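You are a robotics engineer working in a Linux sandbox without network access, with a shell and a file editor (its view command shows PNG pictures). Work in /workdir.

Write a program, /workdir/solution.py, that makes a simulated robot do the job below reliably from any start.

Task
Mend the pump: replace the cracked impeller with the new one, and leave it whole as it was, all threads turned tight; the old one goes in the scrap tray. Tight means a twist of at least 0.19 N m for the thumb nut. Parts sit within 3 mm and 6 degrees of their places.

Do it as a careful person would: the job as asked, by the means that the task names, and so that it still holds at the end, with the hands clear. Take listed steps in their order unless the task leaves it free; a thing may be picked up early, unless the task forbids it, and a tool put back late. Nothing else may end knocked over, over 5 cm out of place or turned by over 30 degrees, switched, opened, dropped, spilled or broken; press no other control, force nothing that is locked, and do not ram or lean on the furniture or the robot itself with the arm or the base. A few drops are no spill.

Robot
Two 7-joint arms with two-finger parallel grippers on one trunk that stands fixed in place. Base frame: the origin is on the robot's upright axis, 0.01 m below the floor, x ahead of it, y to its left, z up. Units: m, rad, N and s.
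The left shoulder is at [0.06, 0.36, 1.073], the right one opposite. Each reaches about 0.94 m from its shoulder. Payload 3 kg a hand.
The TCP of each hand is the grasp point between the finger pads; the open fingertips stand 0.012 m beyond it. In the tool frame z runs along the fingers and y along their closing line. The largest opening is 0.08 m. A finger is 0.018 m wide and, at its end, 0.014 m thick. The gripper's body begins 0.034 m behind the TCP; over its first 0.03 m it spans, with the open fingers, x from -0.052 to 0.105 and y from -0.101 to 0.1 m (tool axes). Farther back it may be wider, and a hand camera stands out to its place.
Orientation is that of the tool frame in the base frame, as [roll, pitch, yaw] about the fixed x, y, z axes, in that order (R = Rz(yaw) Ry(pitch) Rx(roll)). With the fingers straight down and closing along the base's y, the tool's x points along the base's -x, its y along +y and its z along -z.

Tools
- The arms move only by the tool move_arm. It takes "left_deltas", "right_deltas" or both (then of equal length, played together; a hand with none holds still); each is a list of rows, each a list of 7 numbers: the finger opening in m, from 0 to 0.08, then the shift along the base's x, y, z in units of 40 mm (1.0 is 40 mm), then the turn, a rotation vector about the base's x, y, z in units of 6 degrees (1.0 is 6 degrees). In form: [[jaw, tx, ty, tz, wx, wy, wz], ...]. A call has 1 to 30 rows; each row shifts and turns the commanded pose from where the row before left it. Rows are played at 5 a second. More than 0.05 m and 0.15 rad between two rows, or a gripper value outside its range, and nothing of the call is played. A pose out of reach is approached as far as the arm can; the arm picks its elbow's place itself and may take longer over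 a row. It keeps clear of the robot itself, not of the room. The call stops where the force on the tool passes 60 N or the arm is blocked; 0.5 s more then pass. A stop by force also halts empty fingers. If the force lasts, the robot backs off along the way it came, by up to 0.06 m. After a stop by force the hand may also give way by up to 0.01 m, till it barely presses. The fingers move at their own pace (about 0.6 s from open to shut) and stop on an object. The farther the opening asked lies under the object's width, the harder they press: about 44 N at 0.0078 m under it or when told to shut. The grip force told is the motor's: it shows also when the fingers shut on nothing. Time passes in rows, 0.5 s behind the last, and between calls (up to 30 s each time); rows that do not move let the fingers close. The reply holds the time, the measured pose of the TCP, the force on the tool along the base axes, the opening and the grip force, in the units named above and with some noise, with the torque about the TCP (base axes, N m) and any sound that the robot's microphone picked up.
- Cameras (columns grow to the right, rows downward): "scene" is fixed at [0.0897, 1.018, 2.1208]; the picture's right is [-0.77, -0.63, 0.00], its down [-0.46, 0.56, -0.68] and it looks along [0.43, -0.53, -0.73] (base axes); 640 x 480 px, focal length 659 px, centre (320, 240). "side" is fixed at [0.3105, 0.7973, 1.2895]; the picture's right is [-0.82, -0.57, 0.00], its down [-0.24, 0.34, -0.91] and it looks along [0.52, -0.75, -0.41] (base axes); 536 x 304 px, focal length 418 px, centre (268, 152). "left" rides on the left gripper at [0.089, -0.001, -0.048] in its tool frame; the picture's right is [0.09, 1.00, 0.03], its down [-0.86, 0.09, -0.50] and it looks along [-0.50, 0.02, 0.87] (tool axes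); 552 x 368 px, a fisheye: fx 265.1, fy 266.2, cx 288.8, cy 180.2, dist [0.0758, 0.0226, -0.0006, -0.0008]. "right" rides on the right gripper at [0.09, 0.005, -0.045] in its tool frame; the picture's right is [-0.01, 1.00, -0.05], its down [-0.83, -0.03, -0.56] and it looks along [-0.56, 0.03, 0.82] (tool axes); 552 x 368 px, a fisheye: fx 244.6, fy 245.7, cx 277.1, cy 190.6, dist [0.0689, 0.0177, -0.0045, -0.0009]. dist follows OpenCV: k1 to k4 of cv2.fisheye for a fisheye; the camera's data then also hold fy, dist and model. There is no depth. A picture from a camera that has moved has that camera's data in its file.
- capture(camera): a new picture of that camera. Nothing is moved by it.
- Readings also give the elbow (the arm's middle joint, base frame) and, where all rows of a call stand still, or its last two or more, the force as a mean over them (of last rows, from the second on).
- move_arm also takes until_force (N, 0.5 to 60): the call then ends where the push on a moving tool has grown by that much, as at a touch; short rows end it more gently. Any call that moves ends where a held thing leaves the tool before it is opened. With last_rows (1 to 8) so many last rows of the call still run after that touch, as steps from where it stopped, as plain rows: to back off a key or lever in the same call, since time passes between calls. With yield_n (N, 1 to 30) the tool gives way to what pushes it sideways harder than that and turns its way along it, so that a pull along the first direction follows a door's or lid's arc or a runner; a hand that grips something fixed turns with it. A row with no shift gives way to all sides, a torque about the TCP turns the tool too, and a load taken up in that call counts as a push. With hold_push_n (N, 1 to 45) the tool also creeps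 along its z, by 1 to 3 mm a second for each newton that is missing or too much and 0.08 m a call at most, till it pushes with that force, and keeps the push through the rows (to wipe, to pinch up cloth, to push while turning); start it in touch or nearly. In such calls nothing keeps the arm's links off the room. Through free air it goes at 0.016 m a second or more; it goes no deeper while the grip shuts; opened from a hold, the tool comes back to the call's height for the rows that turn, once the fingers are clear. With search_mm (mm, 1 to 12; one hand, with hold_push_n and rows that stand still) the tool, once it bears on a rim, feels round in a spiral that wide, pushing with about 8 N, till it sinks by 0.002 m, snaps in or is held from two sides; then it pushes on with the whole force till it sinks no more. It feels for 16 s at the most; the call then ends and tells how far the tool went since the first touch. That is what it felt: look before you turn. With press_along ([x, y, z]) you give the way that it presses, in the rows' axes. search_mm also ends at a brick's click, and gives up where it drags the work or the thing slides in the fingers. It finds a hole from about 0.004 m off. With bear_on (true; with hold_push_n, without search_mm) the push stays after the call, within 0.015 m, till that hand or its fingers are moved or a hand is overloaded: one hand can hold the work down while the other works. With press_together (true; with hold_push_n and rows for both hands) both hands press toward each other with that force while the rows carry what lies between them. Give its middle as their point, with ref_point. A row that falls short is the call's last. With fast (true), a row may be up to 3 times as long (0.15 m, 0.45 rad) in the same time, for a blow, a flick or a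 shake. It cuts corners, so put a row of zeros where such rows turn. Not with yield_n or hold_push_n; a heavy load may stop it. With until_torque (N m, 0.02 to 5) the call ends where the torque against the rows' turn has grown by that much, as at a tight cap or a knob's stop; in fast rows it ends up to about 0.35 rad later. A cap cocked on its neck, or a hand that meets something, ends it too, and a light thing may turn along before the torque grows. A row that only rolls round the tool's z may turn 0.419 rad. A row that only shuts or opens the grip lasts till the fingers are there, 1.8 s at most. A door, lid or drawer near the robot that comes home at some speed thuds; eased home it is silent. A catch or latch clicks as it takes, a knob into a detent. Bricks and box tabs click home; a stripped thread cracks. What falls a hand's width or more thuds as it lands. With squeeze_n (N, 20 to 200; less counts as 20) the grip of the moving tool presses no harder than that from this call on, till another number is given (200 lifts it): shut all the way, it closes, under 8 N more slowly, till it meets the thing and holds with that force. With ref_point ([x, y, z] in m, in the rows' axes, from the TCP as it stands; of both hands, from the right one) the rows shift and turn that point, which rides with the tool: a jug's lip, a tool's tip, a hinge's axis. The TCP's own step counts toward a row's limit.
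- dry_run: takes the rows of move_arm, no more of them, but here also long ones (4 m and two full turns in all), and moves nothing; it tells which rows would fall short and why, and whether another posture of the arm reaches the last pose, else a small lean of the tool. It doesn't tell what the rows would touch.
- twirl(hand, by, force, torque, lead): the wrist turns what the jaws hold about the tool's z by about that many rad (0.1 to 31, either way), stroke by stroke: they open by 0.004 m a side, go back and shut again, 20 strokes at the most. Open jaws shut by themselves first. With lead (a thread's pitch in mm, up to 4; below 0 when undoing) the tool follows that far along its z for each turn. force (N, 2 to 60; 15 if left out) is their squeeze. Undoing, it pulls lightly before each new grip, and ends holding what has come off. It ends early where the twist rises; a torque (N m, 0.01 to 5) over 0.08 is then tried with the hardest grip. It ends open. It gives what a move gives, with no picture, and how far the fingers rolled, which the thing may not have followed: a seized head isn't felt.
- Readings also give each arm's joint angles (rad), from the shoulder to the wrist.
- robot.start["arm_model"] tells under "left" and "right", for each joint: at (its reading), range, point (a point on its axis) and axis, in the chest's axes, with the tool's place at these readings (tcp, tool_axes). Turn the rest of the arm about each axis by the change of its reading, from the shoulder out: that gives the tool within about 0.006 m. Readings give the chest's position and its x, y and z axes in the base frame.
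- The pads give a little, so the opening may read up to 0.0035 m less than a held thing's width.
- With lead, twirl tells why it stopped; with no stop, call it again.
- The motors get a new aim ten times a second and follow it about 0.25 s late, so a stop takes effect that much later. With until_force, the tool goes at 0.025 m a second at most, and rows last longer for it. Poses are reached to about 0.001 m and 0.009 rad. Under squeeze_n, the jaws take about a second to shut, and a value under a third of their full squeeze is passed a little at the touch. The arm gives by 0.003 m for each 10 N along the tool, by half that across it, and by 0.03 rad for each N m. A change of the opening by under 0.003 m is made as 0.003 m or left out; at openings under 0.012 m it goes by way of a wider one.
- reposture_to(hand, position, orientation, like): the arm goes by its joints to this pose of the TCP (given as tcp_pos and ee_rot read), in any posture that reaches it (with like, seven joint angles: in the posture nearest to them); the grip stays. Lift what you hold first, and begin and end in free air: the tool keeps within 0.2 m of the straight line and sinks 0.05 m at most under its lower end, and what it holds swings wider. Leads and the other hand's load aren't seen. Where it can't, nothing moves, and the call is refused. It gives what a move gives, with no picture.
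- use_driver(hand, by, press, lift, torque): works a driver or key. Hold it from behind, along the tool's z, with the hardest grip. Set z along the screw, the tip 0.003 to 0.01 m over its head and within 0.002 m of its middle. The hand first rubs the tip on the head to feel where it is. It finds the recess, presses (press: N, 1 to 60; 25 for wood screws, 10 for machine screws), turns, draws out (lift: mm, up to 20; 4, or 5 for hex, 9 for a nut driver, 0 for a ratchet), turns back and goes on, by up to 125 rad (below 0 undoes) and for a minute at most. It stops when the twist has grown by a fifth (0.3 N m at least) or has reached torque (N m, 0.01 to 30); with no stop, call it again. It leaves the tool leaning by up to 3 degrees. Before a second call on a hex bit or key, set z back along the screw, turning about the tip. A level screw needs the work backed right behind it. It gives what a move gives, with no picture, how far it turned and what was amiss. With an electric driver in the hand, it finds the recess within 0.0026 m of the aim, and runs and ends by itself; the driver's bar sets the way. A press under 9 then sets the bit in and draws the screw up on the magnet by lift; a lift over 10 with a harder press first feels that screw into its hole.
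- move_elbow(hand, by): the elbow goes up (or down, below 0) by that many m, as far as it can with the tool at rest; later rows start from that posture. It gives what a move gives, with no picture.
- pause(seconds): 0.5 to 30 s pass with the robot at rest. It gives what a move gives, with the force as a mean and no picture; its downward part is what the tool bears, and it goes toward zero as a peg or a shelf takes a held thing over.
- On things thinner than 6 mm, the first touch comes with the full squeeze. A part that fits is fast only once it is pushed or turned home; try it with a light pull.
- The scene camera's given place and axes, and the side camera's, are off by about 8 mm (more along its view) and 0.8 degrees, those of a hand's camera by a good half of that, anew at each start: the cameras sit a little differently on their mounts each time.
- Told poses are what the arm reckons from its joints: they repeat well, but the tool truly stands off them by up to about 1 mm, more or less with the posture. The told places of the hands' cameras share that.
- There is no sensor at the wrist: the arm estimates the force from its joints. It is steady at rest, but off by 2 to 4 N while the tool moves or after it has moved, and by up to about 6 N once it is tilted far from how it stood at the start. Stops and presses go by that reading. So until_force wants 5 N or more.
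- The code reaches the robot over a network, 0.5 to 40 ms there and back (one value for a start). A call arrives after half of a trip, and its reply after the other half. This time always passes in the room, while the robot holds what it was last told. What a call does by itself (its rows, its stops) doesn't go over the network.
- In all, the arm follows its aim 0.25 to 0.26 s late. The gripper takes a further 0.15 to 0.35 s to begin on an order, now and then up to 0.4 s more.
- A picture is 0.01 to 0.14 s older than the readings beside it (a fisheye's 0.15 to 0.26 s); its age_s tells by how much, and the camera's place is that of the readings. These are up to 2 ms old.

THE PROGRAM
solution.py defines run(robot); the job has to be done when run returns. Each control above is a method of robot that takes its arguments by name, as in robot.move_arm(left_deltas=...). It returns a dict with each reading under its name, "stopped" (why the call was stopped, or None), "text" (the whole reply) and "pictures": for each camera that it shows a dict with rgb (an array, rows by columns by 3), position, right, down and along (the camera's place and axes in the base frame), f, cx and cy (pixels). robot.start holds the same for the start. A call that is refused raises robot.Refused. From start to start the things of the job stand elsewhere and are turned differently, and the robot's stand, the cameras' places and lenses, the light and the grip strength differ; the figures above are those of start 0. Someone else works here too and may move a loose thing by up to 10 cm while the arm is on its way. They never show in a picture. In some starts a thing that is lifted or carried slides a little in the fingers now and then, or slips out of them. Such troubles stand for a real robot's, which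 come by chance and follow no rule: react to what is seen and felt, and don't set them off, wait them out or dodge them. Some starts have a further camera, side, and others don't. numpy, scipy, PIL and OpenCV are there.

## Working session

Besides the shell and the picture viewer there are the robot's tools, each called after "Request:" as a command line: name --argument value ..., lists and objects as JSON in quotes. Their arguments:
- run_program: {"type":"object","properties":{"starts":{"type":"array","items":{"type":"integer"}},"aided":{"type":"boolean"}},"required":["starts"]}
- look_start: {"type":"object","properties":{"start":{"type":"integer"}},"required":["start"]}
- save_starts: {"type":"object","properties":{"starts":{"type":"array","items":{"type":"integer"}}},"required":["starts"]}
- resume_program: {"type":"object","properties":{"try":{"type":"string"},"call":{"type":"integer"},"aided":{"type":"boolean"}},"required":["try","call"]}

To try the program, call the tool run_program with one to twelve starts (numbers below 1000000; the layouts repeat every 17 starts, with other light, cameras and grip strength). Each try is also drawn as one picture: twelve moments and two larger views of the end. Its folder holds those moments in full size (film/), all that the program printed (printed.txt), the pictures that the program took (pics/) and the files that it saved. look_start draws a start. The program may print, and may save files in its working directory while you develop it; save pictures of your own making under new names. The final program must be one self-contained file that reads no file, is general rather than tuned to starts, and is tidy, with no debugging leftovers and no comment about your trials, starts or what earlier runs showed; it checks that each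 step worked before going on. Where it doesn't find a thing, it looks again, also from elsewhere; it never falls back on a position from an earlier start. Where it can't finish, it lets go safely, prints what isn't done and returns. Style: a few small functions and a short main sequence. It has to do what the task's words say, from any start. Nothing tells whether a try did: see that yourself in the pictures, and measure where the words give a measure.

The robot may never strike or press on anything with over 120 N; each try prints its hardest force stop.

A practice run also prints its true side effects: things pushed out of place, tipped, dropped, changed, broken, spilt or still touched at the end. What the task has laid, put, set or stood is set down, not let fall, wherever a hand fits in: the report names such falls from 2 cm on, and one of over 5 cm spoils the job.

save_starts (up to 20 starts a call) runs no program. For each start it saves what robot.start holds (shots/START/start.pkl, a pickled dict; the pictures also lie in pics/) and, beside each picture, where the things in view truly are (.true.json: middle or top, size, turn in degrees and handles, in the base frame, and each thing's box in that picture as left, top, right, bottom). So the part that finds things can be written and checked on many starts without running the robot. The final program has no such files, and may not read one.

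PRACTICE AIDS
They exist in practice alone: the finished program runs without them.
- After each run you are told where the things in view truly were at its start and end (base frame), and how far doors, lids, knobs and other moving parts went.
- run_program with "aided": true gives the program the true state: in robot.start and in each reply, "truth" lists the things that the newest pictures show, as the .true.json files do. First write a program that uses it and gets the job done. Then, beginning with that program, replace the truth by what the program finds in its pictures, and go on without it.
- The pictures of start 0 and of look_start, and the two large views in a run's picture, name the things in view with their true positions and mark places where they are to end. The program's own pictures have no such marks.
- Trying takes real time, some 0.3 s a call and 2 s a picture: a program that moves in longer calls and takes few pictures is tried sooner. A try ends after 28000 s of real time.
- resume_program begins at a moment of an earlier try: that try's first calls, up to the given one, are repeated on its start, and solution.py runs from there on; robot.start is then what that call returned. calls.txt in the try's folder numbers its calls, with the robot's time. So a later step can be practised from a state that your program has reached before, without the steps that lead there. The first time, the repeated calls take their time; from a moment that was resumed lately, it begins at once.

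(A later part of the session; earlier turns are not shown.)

```bash
cd /workdir && ls && cp -r dev dev_v4 && cp solution.py solution_v4.py && ls runs | tail -30 && ls runs/027_start1006 && cat runs/027_start1006/printed.txt | head -50
```

```text
dev
dev_v1
dev_v2
dev_v3
pics
runs
shots
solution.py
start0
v
022_start4
022_start6
022_start8
023_start1
024_start12
025_start223
026_start0
026_start1
026_start10
026_start11
026_start12
026_start15
026_start16
026_start2
026_start5
026_start6
026_start7
026_start9
027_start1000
027_start1001
027_start1002
027_start1003
027_start1004
027_start1005
027_start1006
027_start1007
027_start1008
027_start1009
027_start1010
027_start1011
calls.txt
film
film.png
pics
printed.txt
solution.py
Trouble: the fingers lost the left nut.
Trouble: the pump can't be found.
Trouble: the pump can't be found.
Trouble: the pump can't be found.
Trouble: the pump can't be found.
Trouble: the pump can't be found.
Trouble: the pump can't be found.
Trouble: the pump can't be found.
Trouble: the pump can't be found.
Trouble: the pump can't be found.
Trouble: the pump can't be found.
Trouble: the pump can't be found.
Trouble: the pump can't be found.
Trouble: the pump can't be found.
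Trouble: the pump can't be found.
Trouble: the pump can't be found.
Trouble: the pump can't be found.
Trouble: the pump can't be found.
Trouble: the pump can't be found.
Trouble: the pump can't be found.
Trouble: the pump can't be found.
Not done: mount (left nut), mount (right nut), scrap (cracked impeller), put back (pump).
```

```bash
cd /workdir && cat dev/p5_handling.py
```

```text
# ---------------------------------------------------------------- choosing hand poses

YAWS, LEANS = np.radians(np.arange(-180, 180, 15)), np.radians(np.arange(-180, 180, 4))
STEEPEST, IMPOSSIBLE, PALM = 1.0, 100, 0.028
ACROSS = np.linspace(-0.101, 0.101, 13)
BODY = [*product(np.linspace(-0.052, 0.052, 7), ACROSS, [0.045]), *product([0], ACROSS, [0.036]),
        *product([-0.052, 0.052], ACROSS, [0.07, 0.1])]
WRIST = list(product([-0.055, 0.055], ACROSS[3:10], [0.14, 0.18, 0.22]))
CAMERA = [(x, y, z) for x, z in ((-0.075, 0.045), (-0.101, 0.053), (-0.112, 0.075)) for y in (-0.02, 0, 0.02)]
FINGER_PROFILE = [(0.002, -FINGERTIP), (0.012, -FINGERTIP), (0.022, -FINGERTIP), (0.01, 0.015), (0.032, 0.015)]


def hand_points(part):
    """Points of the gripper's body, the wrist, the camera, and the fingers opened round a part."""
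    finger = [(x, part.grip_width / 2 + y, z) for x in (-0.009, 0, 0.009) for y, z in FINGER_PROFILE]
    return np.vstack([BODY, WRIST, CAMERA, finger, np.multiply(finger, [1, -1, 1])])


class Obstacles:
    """Upright boxes round all that stands on the table, but for one part."""

    def __init__(self, bench, but):
        pump = bench.pump.shape + bench.shape_of(bench.pump) + [solid.changed(bench.scale) for solid in UNDER_FLANGE]
        things = [([block(*2 * bench.board_half, -BOARD_THICKNESS, 0)], bench.board), (pump, bench.pump.pose),
                  *[(part.shape, part.pose) for part in bench.loose(but)]]
        pieces = [placed(solid.corners, pose) for shape, pose in things for solid in shape if solid.planes is not None]
        poses, self.halves = map(np.array, zip(*(rectangle(corners, 0) for corners in pieces)))
        self.middles, self.turns = poses[:, :2] @ [1, 1j], np.exp(-1j * poses[:, 5])
        self.lows, self.highs = np.transpose([(corners[:, 2].min() - 0.015, corners[:, 2].max()) for corners in pieces])

    def gaps(self, points):
        """The level distance of each point from each box; below 0 within it."""
        inner = ((points[:, :2] @ [1, 1j])[:, None] - self.middles) * self.turns
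        beyond = abs(np.dstack([inner.real, inner.imag])) - self.halves
        return np.linalg.norm(np.maximum(beyond, 0), axis=2) + np.minimum(beyond.max(axis=2), 0)

    def room(self, points):
        """The level distance of each point from the nearest box at its height."""
        return np.where((points[:, 2:] > self.lows) & (points[:, 2:] < self.highs), self.gaps(points), 1).min(axis=1)

    def rise(self, points, margin):
        """How far the points have to go up to pass over the boxes."""
        return (self.highs + margin - points[:, 2:])[self.gaps(points) < margin].max(initial=-1)


def backed_off(pose, distance):
    return compose(pose, pose_at(distance * UP))


def easiest(bench, arm, part, choices):
    """The cheapest of these (cost, hand pose), with costs added for reach, wrist range and room for the hand."""
    obstacles, hand, best = Obstacles(bench, part), hand_points(part), (IMPOSSIBLE, None)
    for cost, pose in choices:
        if tilt_of(pose) > STEEPEST or cost > best[0] or not all(map(arm.reaches, (pose, backed_off(pose, 0.03)))):
            continue
        points, before = placed(hand, pose), placed(hand, backed_off(pose, 0.03))
        room = obstacles.room(np.vstack([points, before, before + 0.02 * UP, before + 0.04 * UP])).min()
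        on_board = local(points, bench.board)
        overhang = max(on_board[:, 0].max() - bench.board_half[0], abs(on_board[:, 1]).max() - bench.board_half[1], 0)
        cost += (200 * max(0.025 - arm.slack(pose), 0) + 2e4 * max(0.02 - room, 0) ** 2 + 600 * overhang ** 2
                 + 0.3 * abs(wrap(pose[5] - arm.bearing(pose))))
        if room > -0.001 and on_board[:, 2].min() > -BOARD_THICKNESS and cost < best[0]:
            best = cost, pose
    return best


def grasps(bench, part, leans):
    """(cost, hand pose) of a part's grips, raised clear of what it lies on."""
    level, hand = max(part.foot(part.pose), bench.floor(part.pose[:3])), hand_points(part)
    corners = placed(corners_of(part.shape), part.pose)
    for lean, grip, clearance in product(leans, part.grips(), (0.002, 0.005)):
        pose = leaned(compose(part.pose, grip), lean)
        in_palm = max(local(corners, pose)[:, 2].max() - PALM, 0)
        pose = backed_off(pose, in_palm)
        lift = max(level + clearance - placed(hand, pose)[:, 2].min(), 0)
        if lift < 0.005 + 0.009 * tilt_of(part.pose) / np.pi and in_palm < 0.006 and (part.tumbled or abs(lean) < 1.4):
            blocks_view = 0 if part.round else abs(np.cos(grip[5]))
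            failures = sum(apart(tried, pose) < 0.02 and abs(wrap(tried[5] - pose[5], np.pi)) < 0.5
                           for tried in part.grasps_tried)
            ends_tipped = max(lean - 0.85, -0.55 - lean, 0)
            yield 2 * (abs(lean) + blocks_view + failures) + 10 * ends_tipped + 200 * lift, raised(pose, lift)


def best_grasp(bench, arm, part, leans=LEANS):
    """The hand's pose to take a loose part, along the part's axis if that can be done; None if there is no way."""
    straight = easiest(bench, arm, part, grasps(bench, part, [0]))[1]
    return easiest(bench, arm, part, grasps(bench, part, leans))[1] if straight is None else straight


def landings(part, hold, places, tips):
    """(cost, hand pose) at which a part, held so and tipped by one of these angles, touches down on a place."""
    for tip in sorted(tips, key=abs):
        hand = compose(pose_at(0 * UP, 0, [tip, 0]), inverse(hold)) if part.by_faces else leaned(inverse(hold), tip)
        tipped = compose(hand, hold)
        hand = hand - pose_at([*placed(part.shape[0].middle, tipped)[:2], part.foot(tipped)])
        for (rank, place), yaw in product(enumerate(places), YAWS if tilt_of(hand) < STEEPEST else []):
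            askew = 0 if part.round else abs(yaw)
            yield 0.1 * rank + 8 * abs(tip) + 3 * askew, raised(compose(turned(place, yaw), hand), 0.002)


def best_landing(bench, arm, part, hold, places):
    upright = easiest(bench, arm, part, landings(part, hold, places, [0]))
    return easiest(bench, arm, part, landings(part, hold, places, LEANS)) if upright[1] is None else upright


def free_places(bench, part, arms):
    """Clear, flat places for a part in easy reach of these arms, the nearest first. A tumbled part gets more room."""
    points = grid_round(bench.board[:3] - [0.08, 0, 0], *(bench.board_half + [0.08, 0]), 0.01).reshape(-1, 3)
    obstacles, outside = Obstacles(bench, part), bench.off_board(points)
    low, high = (obstacles.room(points + level * UP) for level in (bench.board[2] + 0.003, bench.pump.pose[2] - 0.002))
    points[:, 2] = bench.floor(points)
    cost = apart(points.T, part.pose) + sum(3 * np.maximum(apart(points.T, arm.shoulder) - 0.72, 0) for arm in arms)
    cost += 3 * np.maximum(local(points, bench.board)[:, 0] - bench.board_half[0] / 3, 0)
    if part.tumbled:
        cost += 3 * (np.maximum(0.14 - high, 0) + np.maximum(0.11 - low, 0))
        cost += 2 * abs(apart(points.T, arms[0].shoulder) - 0.58)
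    cost[(abs(outside) < part.radius + 0.012) | (low < part.radius + 0.035) | (high < 0.07)] = np.inf
    places = []
    while len(places) < 10 and np.isfinite(cost.min()):
        places.append(pose_at(points[cost.argmin()], bench.pump.pose[5]))
        cost[apart(points.T, places[-1]) < 0.025] = np.inf
    return places


def tray_places(bench, part):
    play = np.maximum(bench.tray.shape[0].plan[2] - part.radius - 0.011, 0)
    corners = sorted(product((0, -1, 1), repeat=2), key=np.linalg.norm)
    return [compose(bench.tray.pose, pose_at([*play * corner, TRAY_FLOOR])) for corner in corners]


# ---------------------------------------------------------------- holding and carrying

def close_on(arm, part, pose):
    """Come down round the part from just short of it, and grip it."""
    arm.settle(backed_off(pose, 0.03), 0.0015)
    if arm.lower(pose, back=axes_of(pose)[:, 2]) > 0.004:
        raise Trouble(f"the fingers don't get round the {part.name}")
    arm.settle(pose, 0.0008)
    arm.grip(0)
    if not arm.holds(part):
        raise Trouble(f"the {part.name} isn't between the fingers")


def check_hold(arm):
    """See how the load sits in the fingers, where it may have slid down. Returns the view, with the load as a blind."""
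    part, view, expected = arm.load, arm.look(), compose(arm.pose, arm.hold)
    seen = fit(part.shape, expected, [view], [0.002, 0.002, 0.0005, 0.01, 0.01, 0.05], (6, 4, 3, 2, 2))
    slid = likeliest(fit(part.shape, raised(expected, -slide), [view], [0.003, 0.003, 0.003, 0.1, 0.1, 0.1])
                     for slide in np.arange(0, 0.021, 0.004))
    if slid.likeness > seen.likeness + 0.07:
        seen = slid
    if seen.likeness > MAYBE:
        arm.hold = compose(inverse(arm.pose), seen.pose)
    view.blinds += [(solid, compose(arm.pose, arm.hold)) for solid in part.shape]
    return view


def carry(bench, arm, goal):
    """Take the load to the goal, no higher than it has to go to pass over things."""
    obstacles, corners, goal = Obstacles(bench, arm.load), corners_of(arm.load.shape), arm.unwound(goal)
    box = list(product(*np.linspace(corners.min(axis=0), corners.max(axis=0), 7).T))
    points = np.vstack([hand_points(arm.load), placed(np.array(box), arm.hold)])
    rows = max(apart(arm.aim, goal) / 0.02, np.linalg.norm((goal - arm.aim)[3:]) / 0.12)
    path, heights = np.linspace(arm.aim, goal, int(rows) + 2), []
    for pose in path:
        at = placed(points, pose)
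        heights.append(pose[2] + max(obstacles.rise(at, 0.012), bench.board[2] + 0.04 - at[:, 2].min()))
    heights = np.max([[arm.aim[2], *heights[:-1]], heights, [*heights[1:], goal[2]]], axis=0)
    path[:, 2] = np.minimum(np.maximum.accumulate(heights), np.maximum.accumulate(heights[::-1])[::-1])
    arm.follow([path[0], *path, path[-1], goal])


def release(arm, gap=0.012):
    """Ease the grip, so that the load comes to rest between the fingers, then open and draw back."""
    arm.load, width = None, float(arm.read("width"))
    arm.grip(width + 0.005)
    arm.grip(width + gap)
    arm.move(arm.within_reach(backed_off(arm.aim, 0.03)), step=0.008)


def set_down(bench, arm, places):
    """Lower the load on to the easiest of the places till it is felt to rest, and let go."""
    part = arm.load
    pose = best_landing(bench, arm, part, arm.hold, places)[1]
    if pose is None:
        raise Trouble(f"the place for the {part.name} is out of reach")
    level = part.foot(compose(pose, arm.hold))
    carry(bench, arm, raised(pose, 0.025))
    check_hold(arm)
    early = arm.lower(raised(pose, level - 0.002 - part.foot(compose(pose, arm.hold))), 0.025)
    if early > 0.012:
        arm.hold = compose(inverse(arm.pose), raised(compose(arm.pose, arm.hold), -early))
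        raise Trouble(f"the {part.name} touches down too early")
    gap, part.pose = 0.05 if part.by_faces else 0.012, compose(arm.pose, arm.hold)
    release(arm, gap)
```

```bash
cd /workdir && cat dev/p6_job.py; cat dev/build.sh
```

```text
# ---------------------------------------------------------------- threads

PITCH, THREAD_LENGTH, TIGHT = 0.001, 0.006, 0.19
SWING = 0.82  # either way; farther, the fingers would meet the cover's tube
UNDO, DO_UP = 1, -1
NARROW_GAP = 0.009


def along_thread(middle, start, end, count):
    return [turned(raised(middle, angle * PITCH / (2 * np.pi)), angle) for angle in np.linspace(start, end, count + 1)]


def stroke(arm, nut, middle, way, jaw=0.0, steps=4):
    """Turn to the end of the swing. Returns the stops that let go, swing back, close to this jaw and turn on."""
    back = along_thread(middle, way * SWING, -way * SWING, 4)
    on = along_thread(middle, -way * SWING, way * SWING, steps)
    arm.move(back[0])
    return [(nut.grip_width + NARROW_GAP, pose) for pose in back] + [(jaw, pose) for pose in on]


def spin(arm, nut, middle, way, squeeze):
    """Three strokes. A nut off the hand's axis draws the hand aside; from that a better middle pose is returned."""
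    if arm.play(3 * stroke(arm, nut, middle, way), squeeze_n=squeeze) or not arm.holds(nut):
        raise Trouble(f"the fingers lost the {nut.name}")
    before, after = (heading(middle[5] + end * way * SWING)[:2] for end in (-1, 1))
    offset = np.linalg.solve(np.eye(2) - np.outer(after, before), (arm.pose - middle)[:2])
    return middle + pose_at([*offset / 2, 0])


def comes_free(arm):
    """Try a light pull; a nut that follows it without bringing the pump's weight is lifted off its stud."""
    height = arm.pose[2]
    aim = raised(arm.aim, max(height - arm.aim[2], 0))
    arm.move(raised(aim, 0.003), step=0.002)
    return (arm.pose[2] - height > 0.0009 and not arm.move(raised(aim, 0.006), step=0.002, until_force=TOUCH + 2)
            and arm.read("force")[2] > -TOUCH)


def unscrew(arm, nut, middle):
    for _ in range(13):
        middle = spin(arm, nut, middle, UNDO, HARDEST)
        hold = pose_at((nut.pose[2] + THREAD_LENGTH - arm.pose[2]) * UP)
        if comes_free(arm):
            return hold
    raise Trouble(f"the {nut.name} doesn't come off")


def felt_stroke(arm, nut, middle, jaw):
    """A tightening stroke in small steps; yields the twist after each."""
    stops = stroke(arm, nut, middle, DO_UP, jaw, 13)
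    arm.play(stops[:-13], squeeze_n=HARDEST)
    for stop in stops[-13:]:
        if arm.play([stop]) or not (jaw or arm.holds(nut)):
            raise Trouble(f"the fingers lost the {nut.name}")
        yield arm.read("wrist_torque")[2]


def screw_tight(arm, nut, middle):
    """Run the nut down, then turn till it resists with a good margin over tight or the pads slip. Returns the twist."""
    for _ in range(5):
        middle = spin(arm, nut, middle, DO_UP, 30)
    idle = np.mean(list(felt_stroke(arm, nut, middle, nut.grip_width + NARROW_GAP)))
    firm_strokes = 0
    for _ in range(20):
        twists, most = [], 0
        for twist in felt_stroke(arm, nut, middle, 0.0):
            twists.append(twist - idle)
            most = max(most, sum(twists[-3:]) / 3)
            if most > 2 * TIGHT:
                return most
        firm_strokes += most > 1.2 * TIGHT
        if firm_strokes == 3:
            return most
    raise Trouble(f"the {nut.name} doesn't turn tight")


# ---------------------------------------------------------------- taking and seating parts

def grip_mounted(bench, part, yaw, height):
    arm, pose = bench.arms[0], pose_at([*part.pose[:2], bench.seat_of(part)[2] + height], yaw)
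    arm.jaw = part.grip_width + NARROW_GAP
    bench.call(arm).travel(raised(pose, 0.03), bench.ceiling)
    close_on(arm, part, pose)
    return arm.unwound(pose)


def take_off(bench, part):
    arm = bench.arms[0]
    if part in bench.nuts:
        middle = grip_mounted(bench, part, working_yaw(bench, part), FINGERTIP + THREAD_LENGTH + 0.0015)
        part.pose[2] = bench.seat_of(part)[2]
        arm.hold, lift = unscrew(arm, part, middle), 0.014
    else:
        grip_mounted(bench, part, working_yaw(bench, part), part.grip_height)
        arm.hold, lift = compose(inverse(arm.pose), part.pose), 0.026
    arm.load, part.mounted, part.tight = part, False, False
    arm.move(raised(arm.aim, lift), step=0.006)


def pick_up(bench, arm, part):
    if arm is not bench.arms[0]:
        locate(bench, [arm], part)
    pose = best_grasp(bench, arm, part)
    if pose is None:
        raise Trouble(f"the {part.name} is out of reach")
    part.grasps_tried.append(pose)
    chosen = compose(inverse(part.pose), pose)
    arm.jaw = part.grip_width + 0.016
    bench.call(arm).travel(raised(backed_off(pose, 0.03), 0.04), bench.ceiling)
    arm.settle(backed_off(pose, 0.03), 0.004)
    view = arm.look()
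    part.pose = fit(part.shape, part.pose, [*part.views, view], NEARLY).pose
    if len(part.grasps_tried) == 1 and Match(view, part.shape, part.pose, 3).likeness() < MAYBE:
        raise Trouble(f"the {part.name} seems to have moved")
    close_on(arm, part, pose_at(compose(part.pose, chosen), pose[5], pose[3:5]))
    arm.load, arm.hold, part.grasps_tried = part, compose(inverse(arm.pose), part.pose), []
    under_flange = part.pose[2] < bench.pump.pose[2] - 0.03 and apart(part.pose, bench.pump.pose) < part.radius + 0.07
    aside = pose_at(0.025 * under_flange * bench.from_pump(part))
    arm.move(raised(arm.aim, 0.008), backed_off(arm.aim, 0.025) + aside, step=0.006)


def take(bench, arm, part):
    if part.mounted:
        take_off(bench, part)
    else:
        pick_up(bench, arm, part)
    check_hold(arm)


def tipping_ways(cover):
    """Ways for a fingertip: press a long edge down if the cover stands on its tube, else draw the upper edge back."""
    plate, tube = cover.shape[:2]
    _, across, axis = axes_of(cover.pose).T
    for side in (-1, 1):
        pivot, edge = np.array([[0, side * cover.handle[0] / 2, tube.high], [0, side * (plate.plan[2, 1] - 0.007), 0]])
        if abs(across[2]) < 0.5:
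            arc = np.array([pivot + rotation([side * angle, 0, 0]) @ (edge - pivot) for angle in (0, 0.4, 0.8)])
            yield placed(arc, cover.pose) + 0.011 * side * across
        elif side * across[2] > 0:
            yield placed(edge, cover.pose) - 0.008 * UP + np.outer([0.032, -0.045], unit(axis * [1, 1, 0]))


def topple(bench, cover):
    """Tip a tumbled cover that offers no grip, with the fingers shut."""
    yaws = [yaw for yaw in YAWS if abs(heading(yaw) @ axes_of(cover.pose)[:, 0]) < 0.6]
    ways = [way for way in tipping_ways(cover) if bench.off_board(way[-1]) < 0.15]
    paths = [[backed_off(leaned(pose_at(point, yaw), lean), FINGERTIP) for point in way]
             for way, yaw, lean in product(ways, yaws, (0, -0.4, 0.4))]
    for arm in bench.arms:
        costs = [sum(easiest(bench, arm, cover, [(tilt_of(pose), pose)])[0] for pose in path) for path in paths]
        if min(costs, default=IMPOSSIBLE) < IMPOSSIBLE:
            path, arm.jaw = paths[np.argmin(costs)], 0.0
            bench.call(arm).travel(raised(path[0], 0.025), bench.ceiling)
            arm.move(*path, step=0.004, until_force=2 * TOUCH)
            cover.pose = cover.pose + 0.7 * (path[-1] - path[0]) * [1, 1, 0, 0, 0, 0]
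            return arm.follow([raised(arm.aim, 0.04)])
    raise Trouble("the cover is out of reach")


def move_clear(bench, part, for_arm):
    """Put the part, or one that hems it in, on a free place. Failing that, tip it, or move the closed pump away."""
    near = [other for other in bench.loose(part) if other is not bench.tray and apart(other.pose, part.pose) < 0.1]
    for thing, arm in product([part, *near], bench.arms):
        if thing.mounted or best_grasp(bench, arm, thing) is not None:
            take(bench, arm, thing)
            return set_down(bench, arm, free_places(bench, thing, [arm, for_arm]))
    if part.by_faces:
        return topple(bench, part)
    if all(nut.tight for nut in bench.nuts) and apart(bench.pump.pose, bench.pump_home) < 0.05:
        return shift_pump(bench, bench.pump_home - pose_at(0.06 * bench.from_pump(part)))
    raise Trouble(f"the {part.name} is out of reach")


def insert(bench, part):
    """Put the load down in its seat, or a nut on the start of its thread, feeling for the stud or shaft if need be."""
    arm, is_nut = bench.arms[0], part in bench.nuts

    def hand_at(point):
        yaw = compose(arm.pose, arm.hold)[5]
        yaw = working_yaw(bench, part) + arm.hold[5] if part.round else yaw + wrap(bench.pump.pose[5] - yaw, np.pi)
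        return compose(pose_at(point, yaw), inverse(arm.hold))

    carry(bench, arm, hand_at([*bench.seat_of(part)[:2], bench.pump.pose[2] + STUD_HEIGHT + 0.012 + part.radius / 4]))
    view = check_hold(arm)
    confirm_pump(bench, view)
    seat, entry = bench.seat_of(part), STUD_HEIGHT
    if is_nut:
        stud = drum(0.0029, 0, STUDS[0].high - PLATE_HEIGHT).changed(bench.scale)
        seat = raised(fit([stud], seat, [view], [0.0007, 0.0007], (3, 2, 2)).pose, THREAD_LENGTH)
        entry -= PLATE_HEIGHT + THREAD_LENGTH
    pose = hand_at(seat)
    arm.settle(raised(pose, entry + 0.005), 0.00035)
    if arm.lower(pose, 0.004) > entry / 2:
        arm.play([(0, arm.aim)] * 3, hold_push_n=8, search_mm=3)
        if arm.lower(pose, 0.004) > entry / 2:
            raise Trouble(f"the {part.name} doesn't go into its seat")
    arm.load, part.mounted, part.pose = None, True, compose(arm.pose, arm.hold)


def shift_pump(bench, goal):
    """Lift the closed pump a little by its tube and move it."""
    arm = bench.arms[0]
    start = grip_mounted(bench, bench.cover, working_yaw(bench, bench.nuts[0]), bench.cover.grip_height)
    end = start + goal - bench.pump.pose
    if not arm.move(raised(start, 0.012), raised(end, 0.012), step=0.004):
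        arm.lower(end)
    bench.pump.pose, bench.pump.views = goal, []
    release(arm)


# ---------------------------------------------------------------- steps
# Each step looks first. It tells that its goal is met, or else does one thing toward it.

def handy(bench, part):
    return tilt_of(part.pose) < 0.35 and best_grasp(bench, bench.arms[0], part, []) is not None


def slack_at(bench, nut):
    return bench.arms[0].slack(raised(bench.seat_of(nut), 0.05))


def draw_near(bench, pump):
    """The arm has to work on both nuts without being stretched straight."""
    inspect(bench, bench.cover)
    slack = min(slack_at(bench, nut) for nut in bench.nuts)
    if slack > 0.018:
        return True
    shift_pump(bench, pump.pose + pose_at(heading(bench.arms[0].bearing(pump.pose)) * (slack - 0.03)))


def put_back(bench, pump):
    inspect(bench, bench.cover)
    if not 0.01 < np.linalg.norm((bench.pump_home - pump.pose) * [1, 1, 0, 0, 0, 0.05]) < 0.07:
        return True
    shift_pump(bench, bench.pump_home)


def put_aside(bench, part):
    inspect(bench, part)
    if part.pose[2] < bench.board[2] + 0.03 and handy(bench, part):
        return True
    if part.mounted and part in bench.nuts and slack_at(bench, part) < 0.004:
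        return draw_near(bench, bench.pump)
    move_clear(bench, part, bench.arms[0])


def scrap(bench, part):
    locate(bench, bench.arms, bench.tray)
    inspect(bench, part)
    if bench.in_tray(part, part.pose):
        return True
    places = tray_places(bench, part)
    costs = [best_landing(bench, arm, part, pose_at(-part.grip_height * UP), places)[0] for arm in bench.arms]
    arm = bench.arms[int(costs[1] + 6 < costs[0])]
    if (arm is bench.arms[0]) if part.mounted else (best_grasp(bench, arm, part) is not None):
        take(bench, arm, part)
        set_down(bench, arm, places)
    else:
        move_clear(bench, part, arm)


def mount(bench, part):
    inspect(bench, part)
    arm = bench.arms[0]
    if part.mounted and (part.tight or part not in bench.nuts):
        return True
    if not part.mounted and not handy(bench, part):
        return move_clear(bench, part, arm)
    take(bench, arm, part)
    insert(bench, part)
    if part in bench.nuts:
        height = bench.seat_of(part)[2] + FINGERTIP + THREAD_LENGTH
        arm.move(turned(arm.aim, -SWING))
        arm.grip(part.grip_width + NARROW_GAP)
        twist = screw_tight(arm, part, arm.unwound(pose_at([*part.pose[:2], height], working_yaw(bench, part))))
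        print(f"The {part.name} is tight at {twist:.2f} N m.")
        part.tight = True
    release(arm)


def free_hands(bench):
    """Set down what is held, open the fingers and rise clear."""
    for arm in bench.arms:
        if arm.load:
            places = free_places(bench, arm.load, [arm])
            set_down(bench, arm, [place for place in places if apart(place, arm.aim) > 0.05])
        elif arm.aim[2] < bench.ceiling:
            arm.grip(float(arm.read("width")) + 0.008)
            arm.follow([backed_off(arm.aim, 0.02)])
        arm.travel(raised(arm.aim, max(bench.ceiling - arm.aim[2], 0)), bench.ceiling)


def pursue(bench, step, part):
    """Repeat a step till its goal is met. After a trouble, free the hands first; give up on one that keeps coming."""
    troubles, hands_busy = [], False
    for _ in range(16):
        try:
            if hands_busy:
                free_hands(bench)
                hands_busy = False
            if troubles and troubles.count(troubles[-1]) > 4:
                break
            if step(bench, part):
                return True
        except Trouble as trouble:
            print(f"Trouble: {trouble}.")
            troubles, hands_busy, bench.pump.views = [*troubles, str(trouble)], True, []
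    return False


def withdraw(bench, _):
    free_hands(bench)
    bench.call(None)
    return True


def bars_the_rest(bench, step, part):
    """Whether the steps after this one depend on what it has left undone."""
    if step in (put_aside, scrap):
        return part.mounted or apart(part.pose, bench.pump.pose) < 0.06
    return step is take_stock or part in (bench.new, bench.cover)


def run(robot):
    bench, undone, barred = Bench(robot), {}, False
    steps = [(take_stock, bench.pump), (draw_near, bench.pump),
             *[(put_aside, part) for part in (*bench.nuts, bench.cover)], (scrap, bench.old),
             *[(mount, part) for part in (bench.new, bench.cover, *bench.nuts)],
             (scrap, bench.old), (put_back, bench.pump)]
    for step, part in steps:
        undone.pop((step, part), None)
        if barred or not pursue(bench, step, part):
            barred = barred or bars_the_rest(bench, step, part)
            if barred or step not in (draw_near, put_aside):
                undone[step, part] = f"{step.__name__.replace('_', ' ')} ({part.name})"
    pursue(bench, withdraw, None)
    print(f"Not done: {', '.join(undone.values())}." if undone else "The pump is mended.")
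#!/bin/bash
# build.sh [final]
cd /workdir; cat dev/p[0-9]_*.py > solution.py
[ "$1" = final ] || cat dev/tail.py $1 >> solution.py
python -c "import solution" && wc -l solution.py
```

View /workdir/runs/027_start1006/film.png

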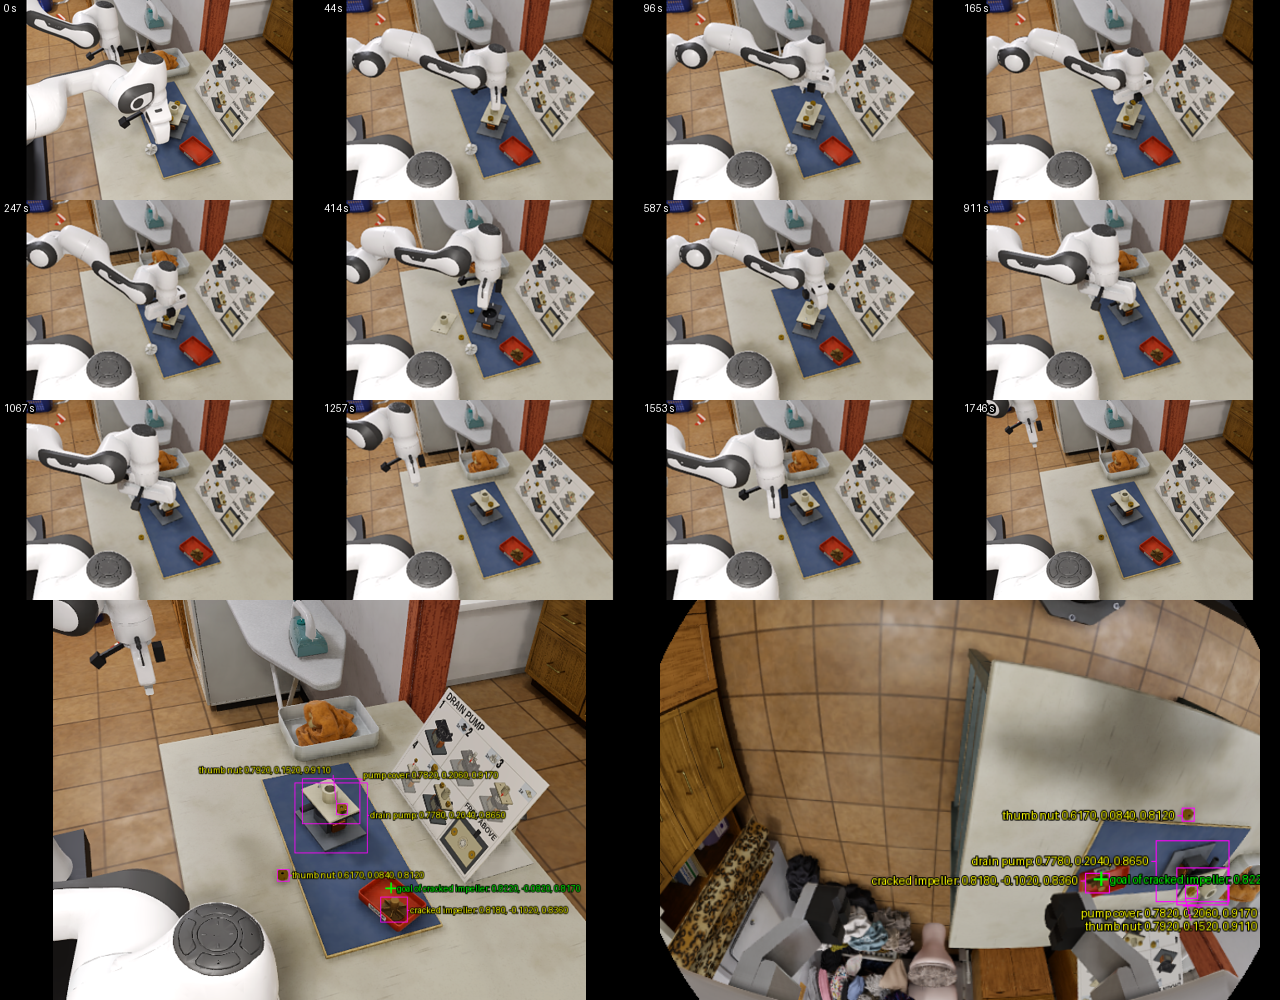

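```bash
cd /workdir && wc -l runs/027_start1006/calls.txt; cut -c1-170 runs/027_start1006/calls.txt | awk 'NR>=1' | grep -n "squeeze_n.\{0,4\}30" | head -20; ls runs/027_start1006/pics | wc -l; ls runs/027_start1006/film
```

```text
695 runs/027_start1006/calls.txt
358
00_0s.png
01_44s.png
02_96s.png
03_165s.png
04_247s.png
05_414s.png
06_587s.png
07_911s.png
08_1067s.png
09_1257s.png
10_1553s.png
11_1746s.png
```

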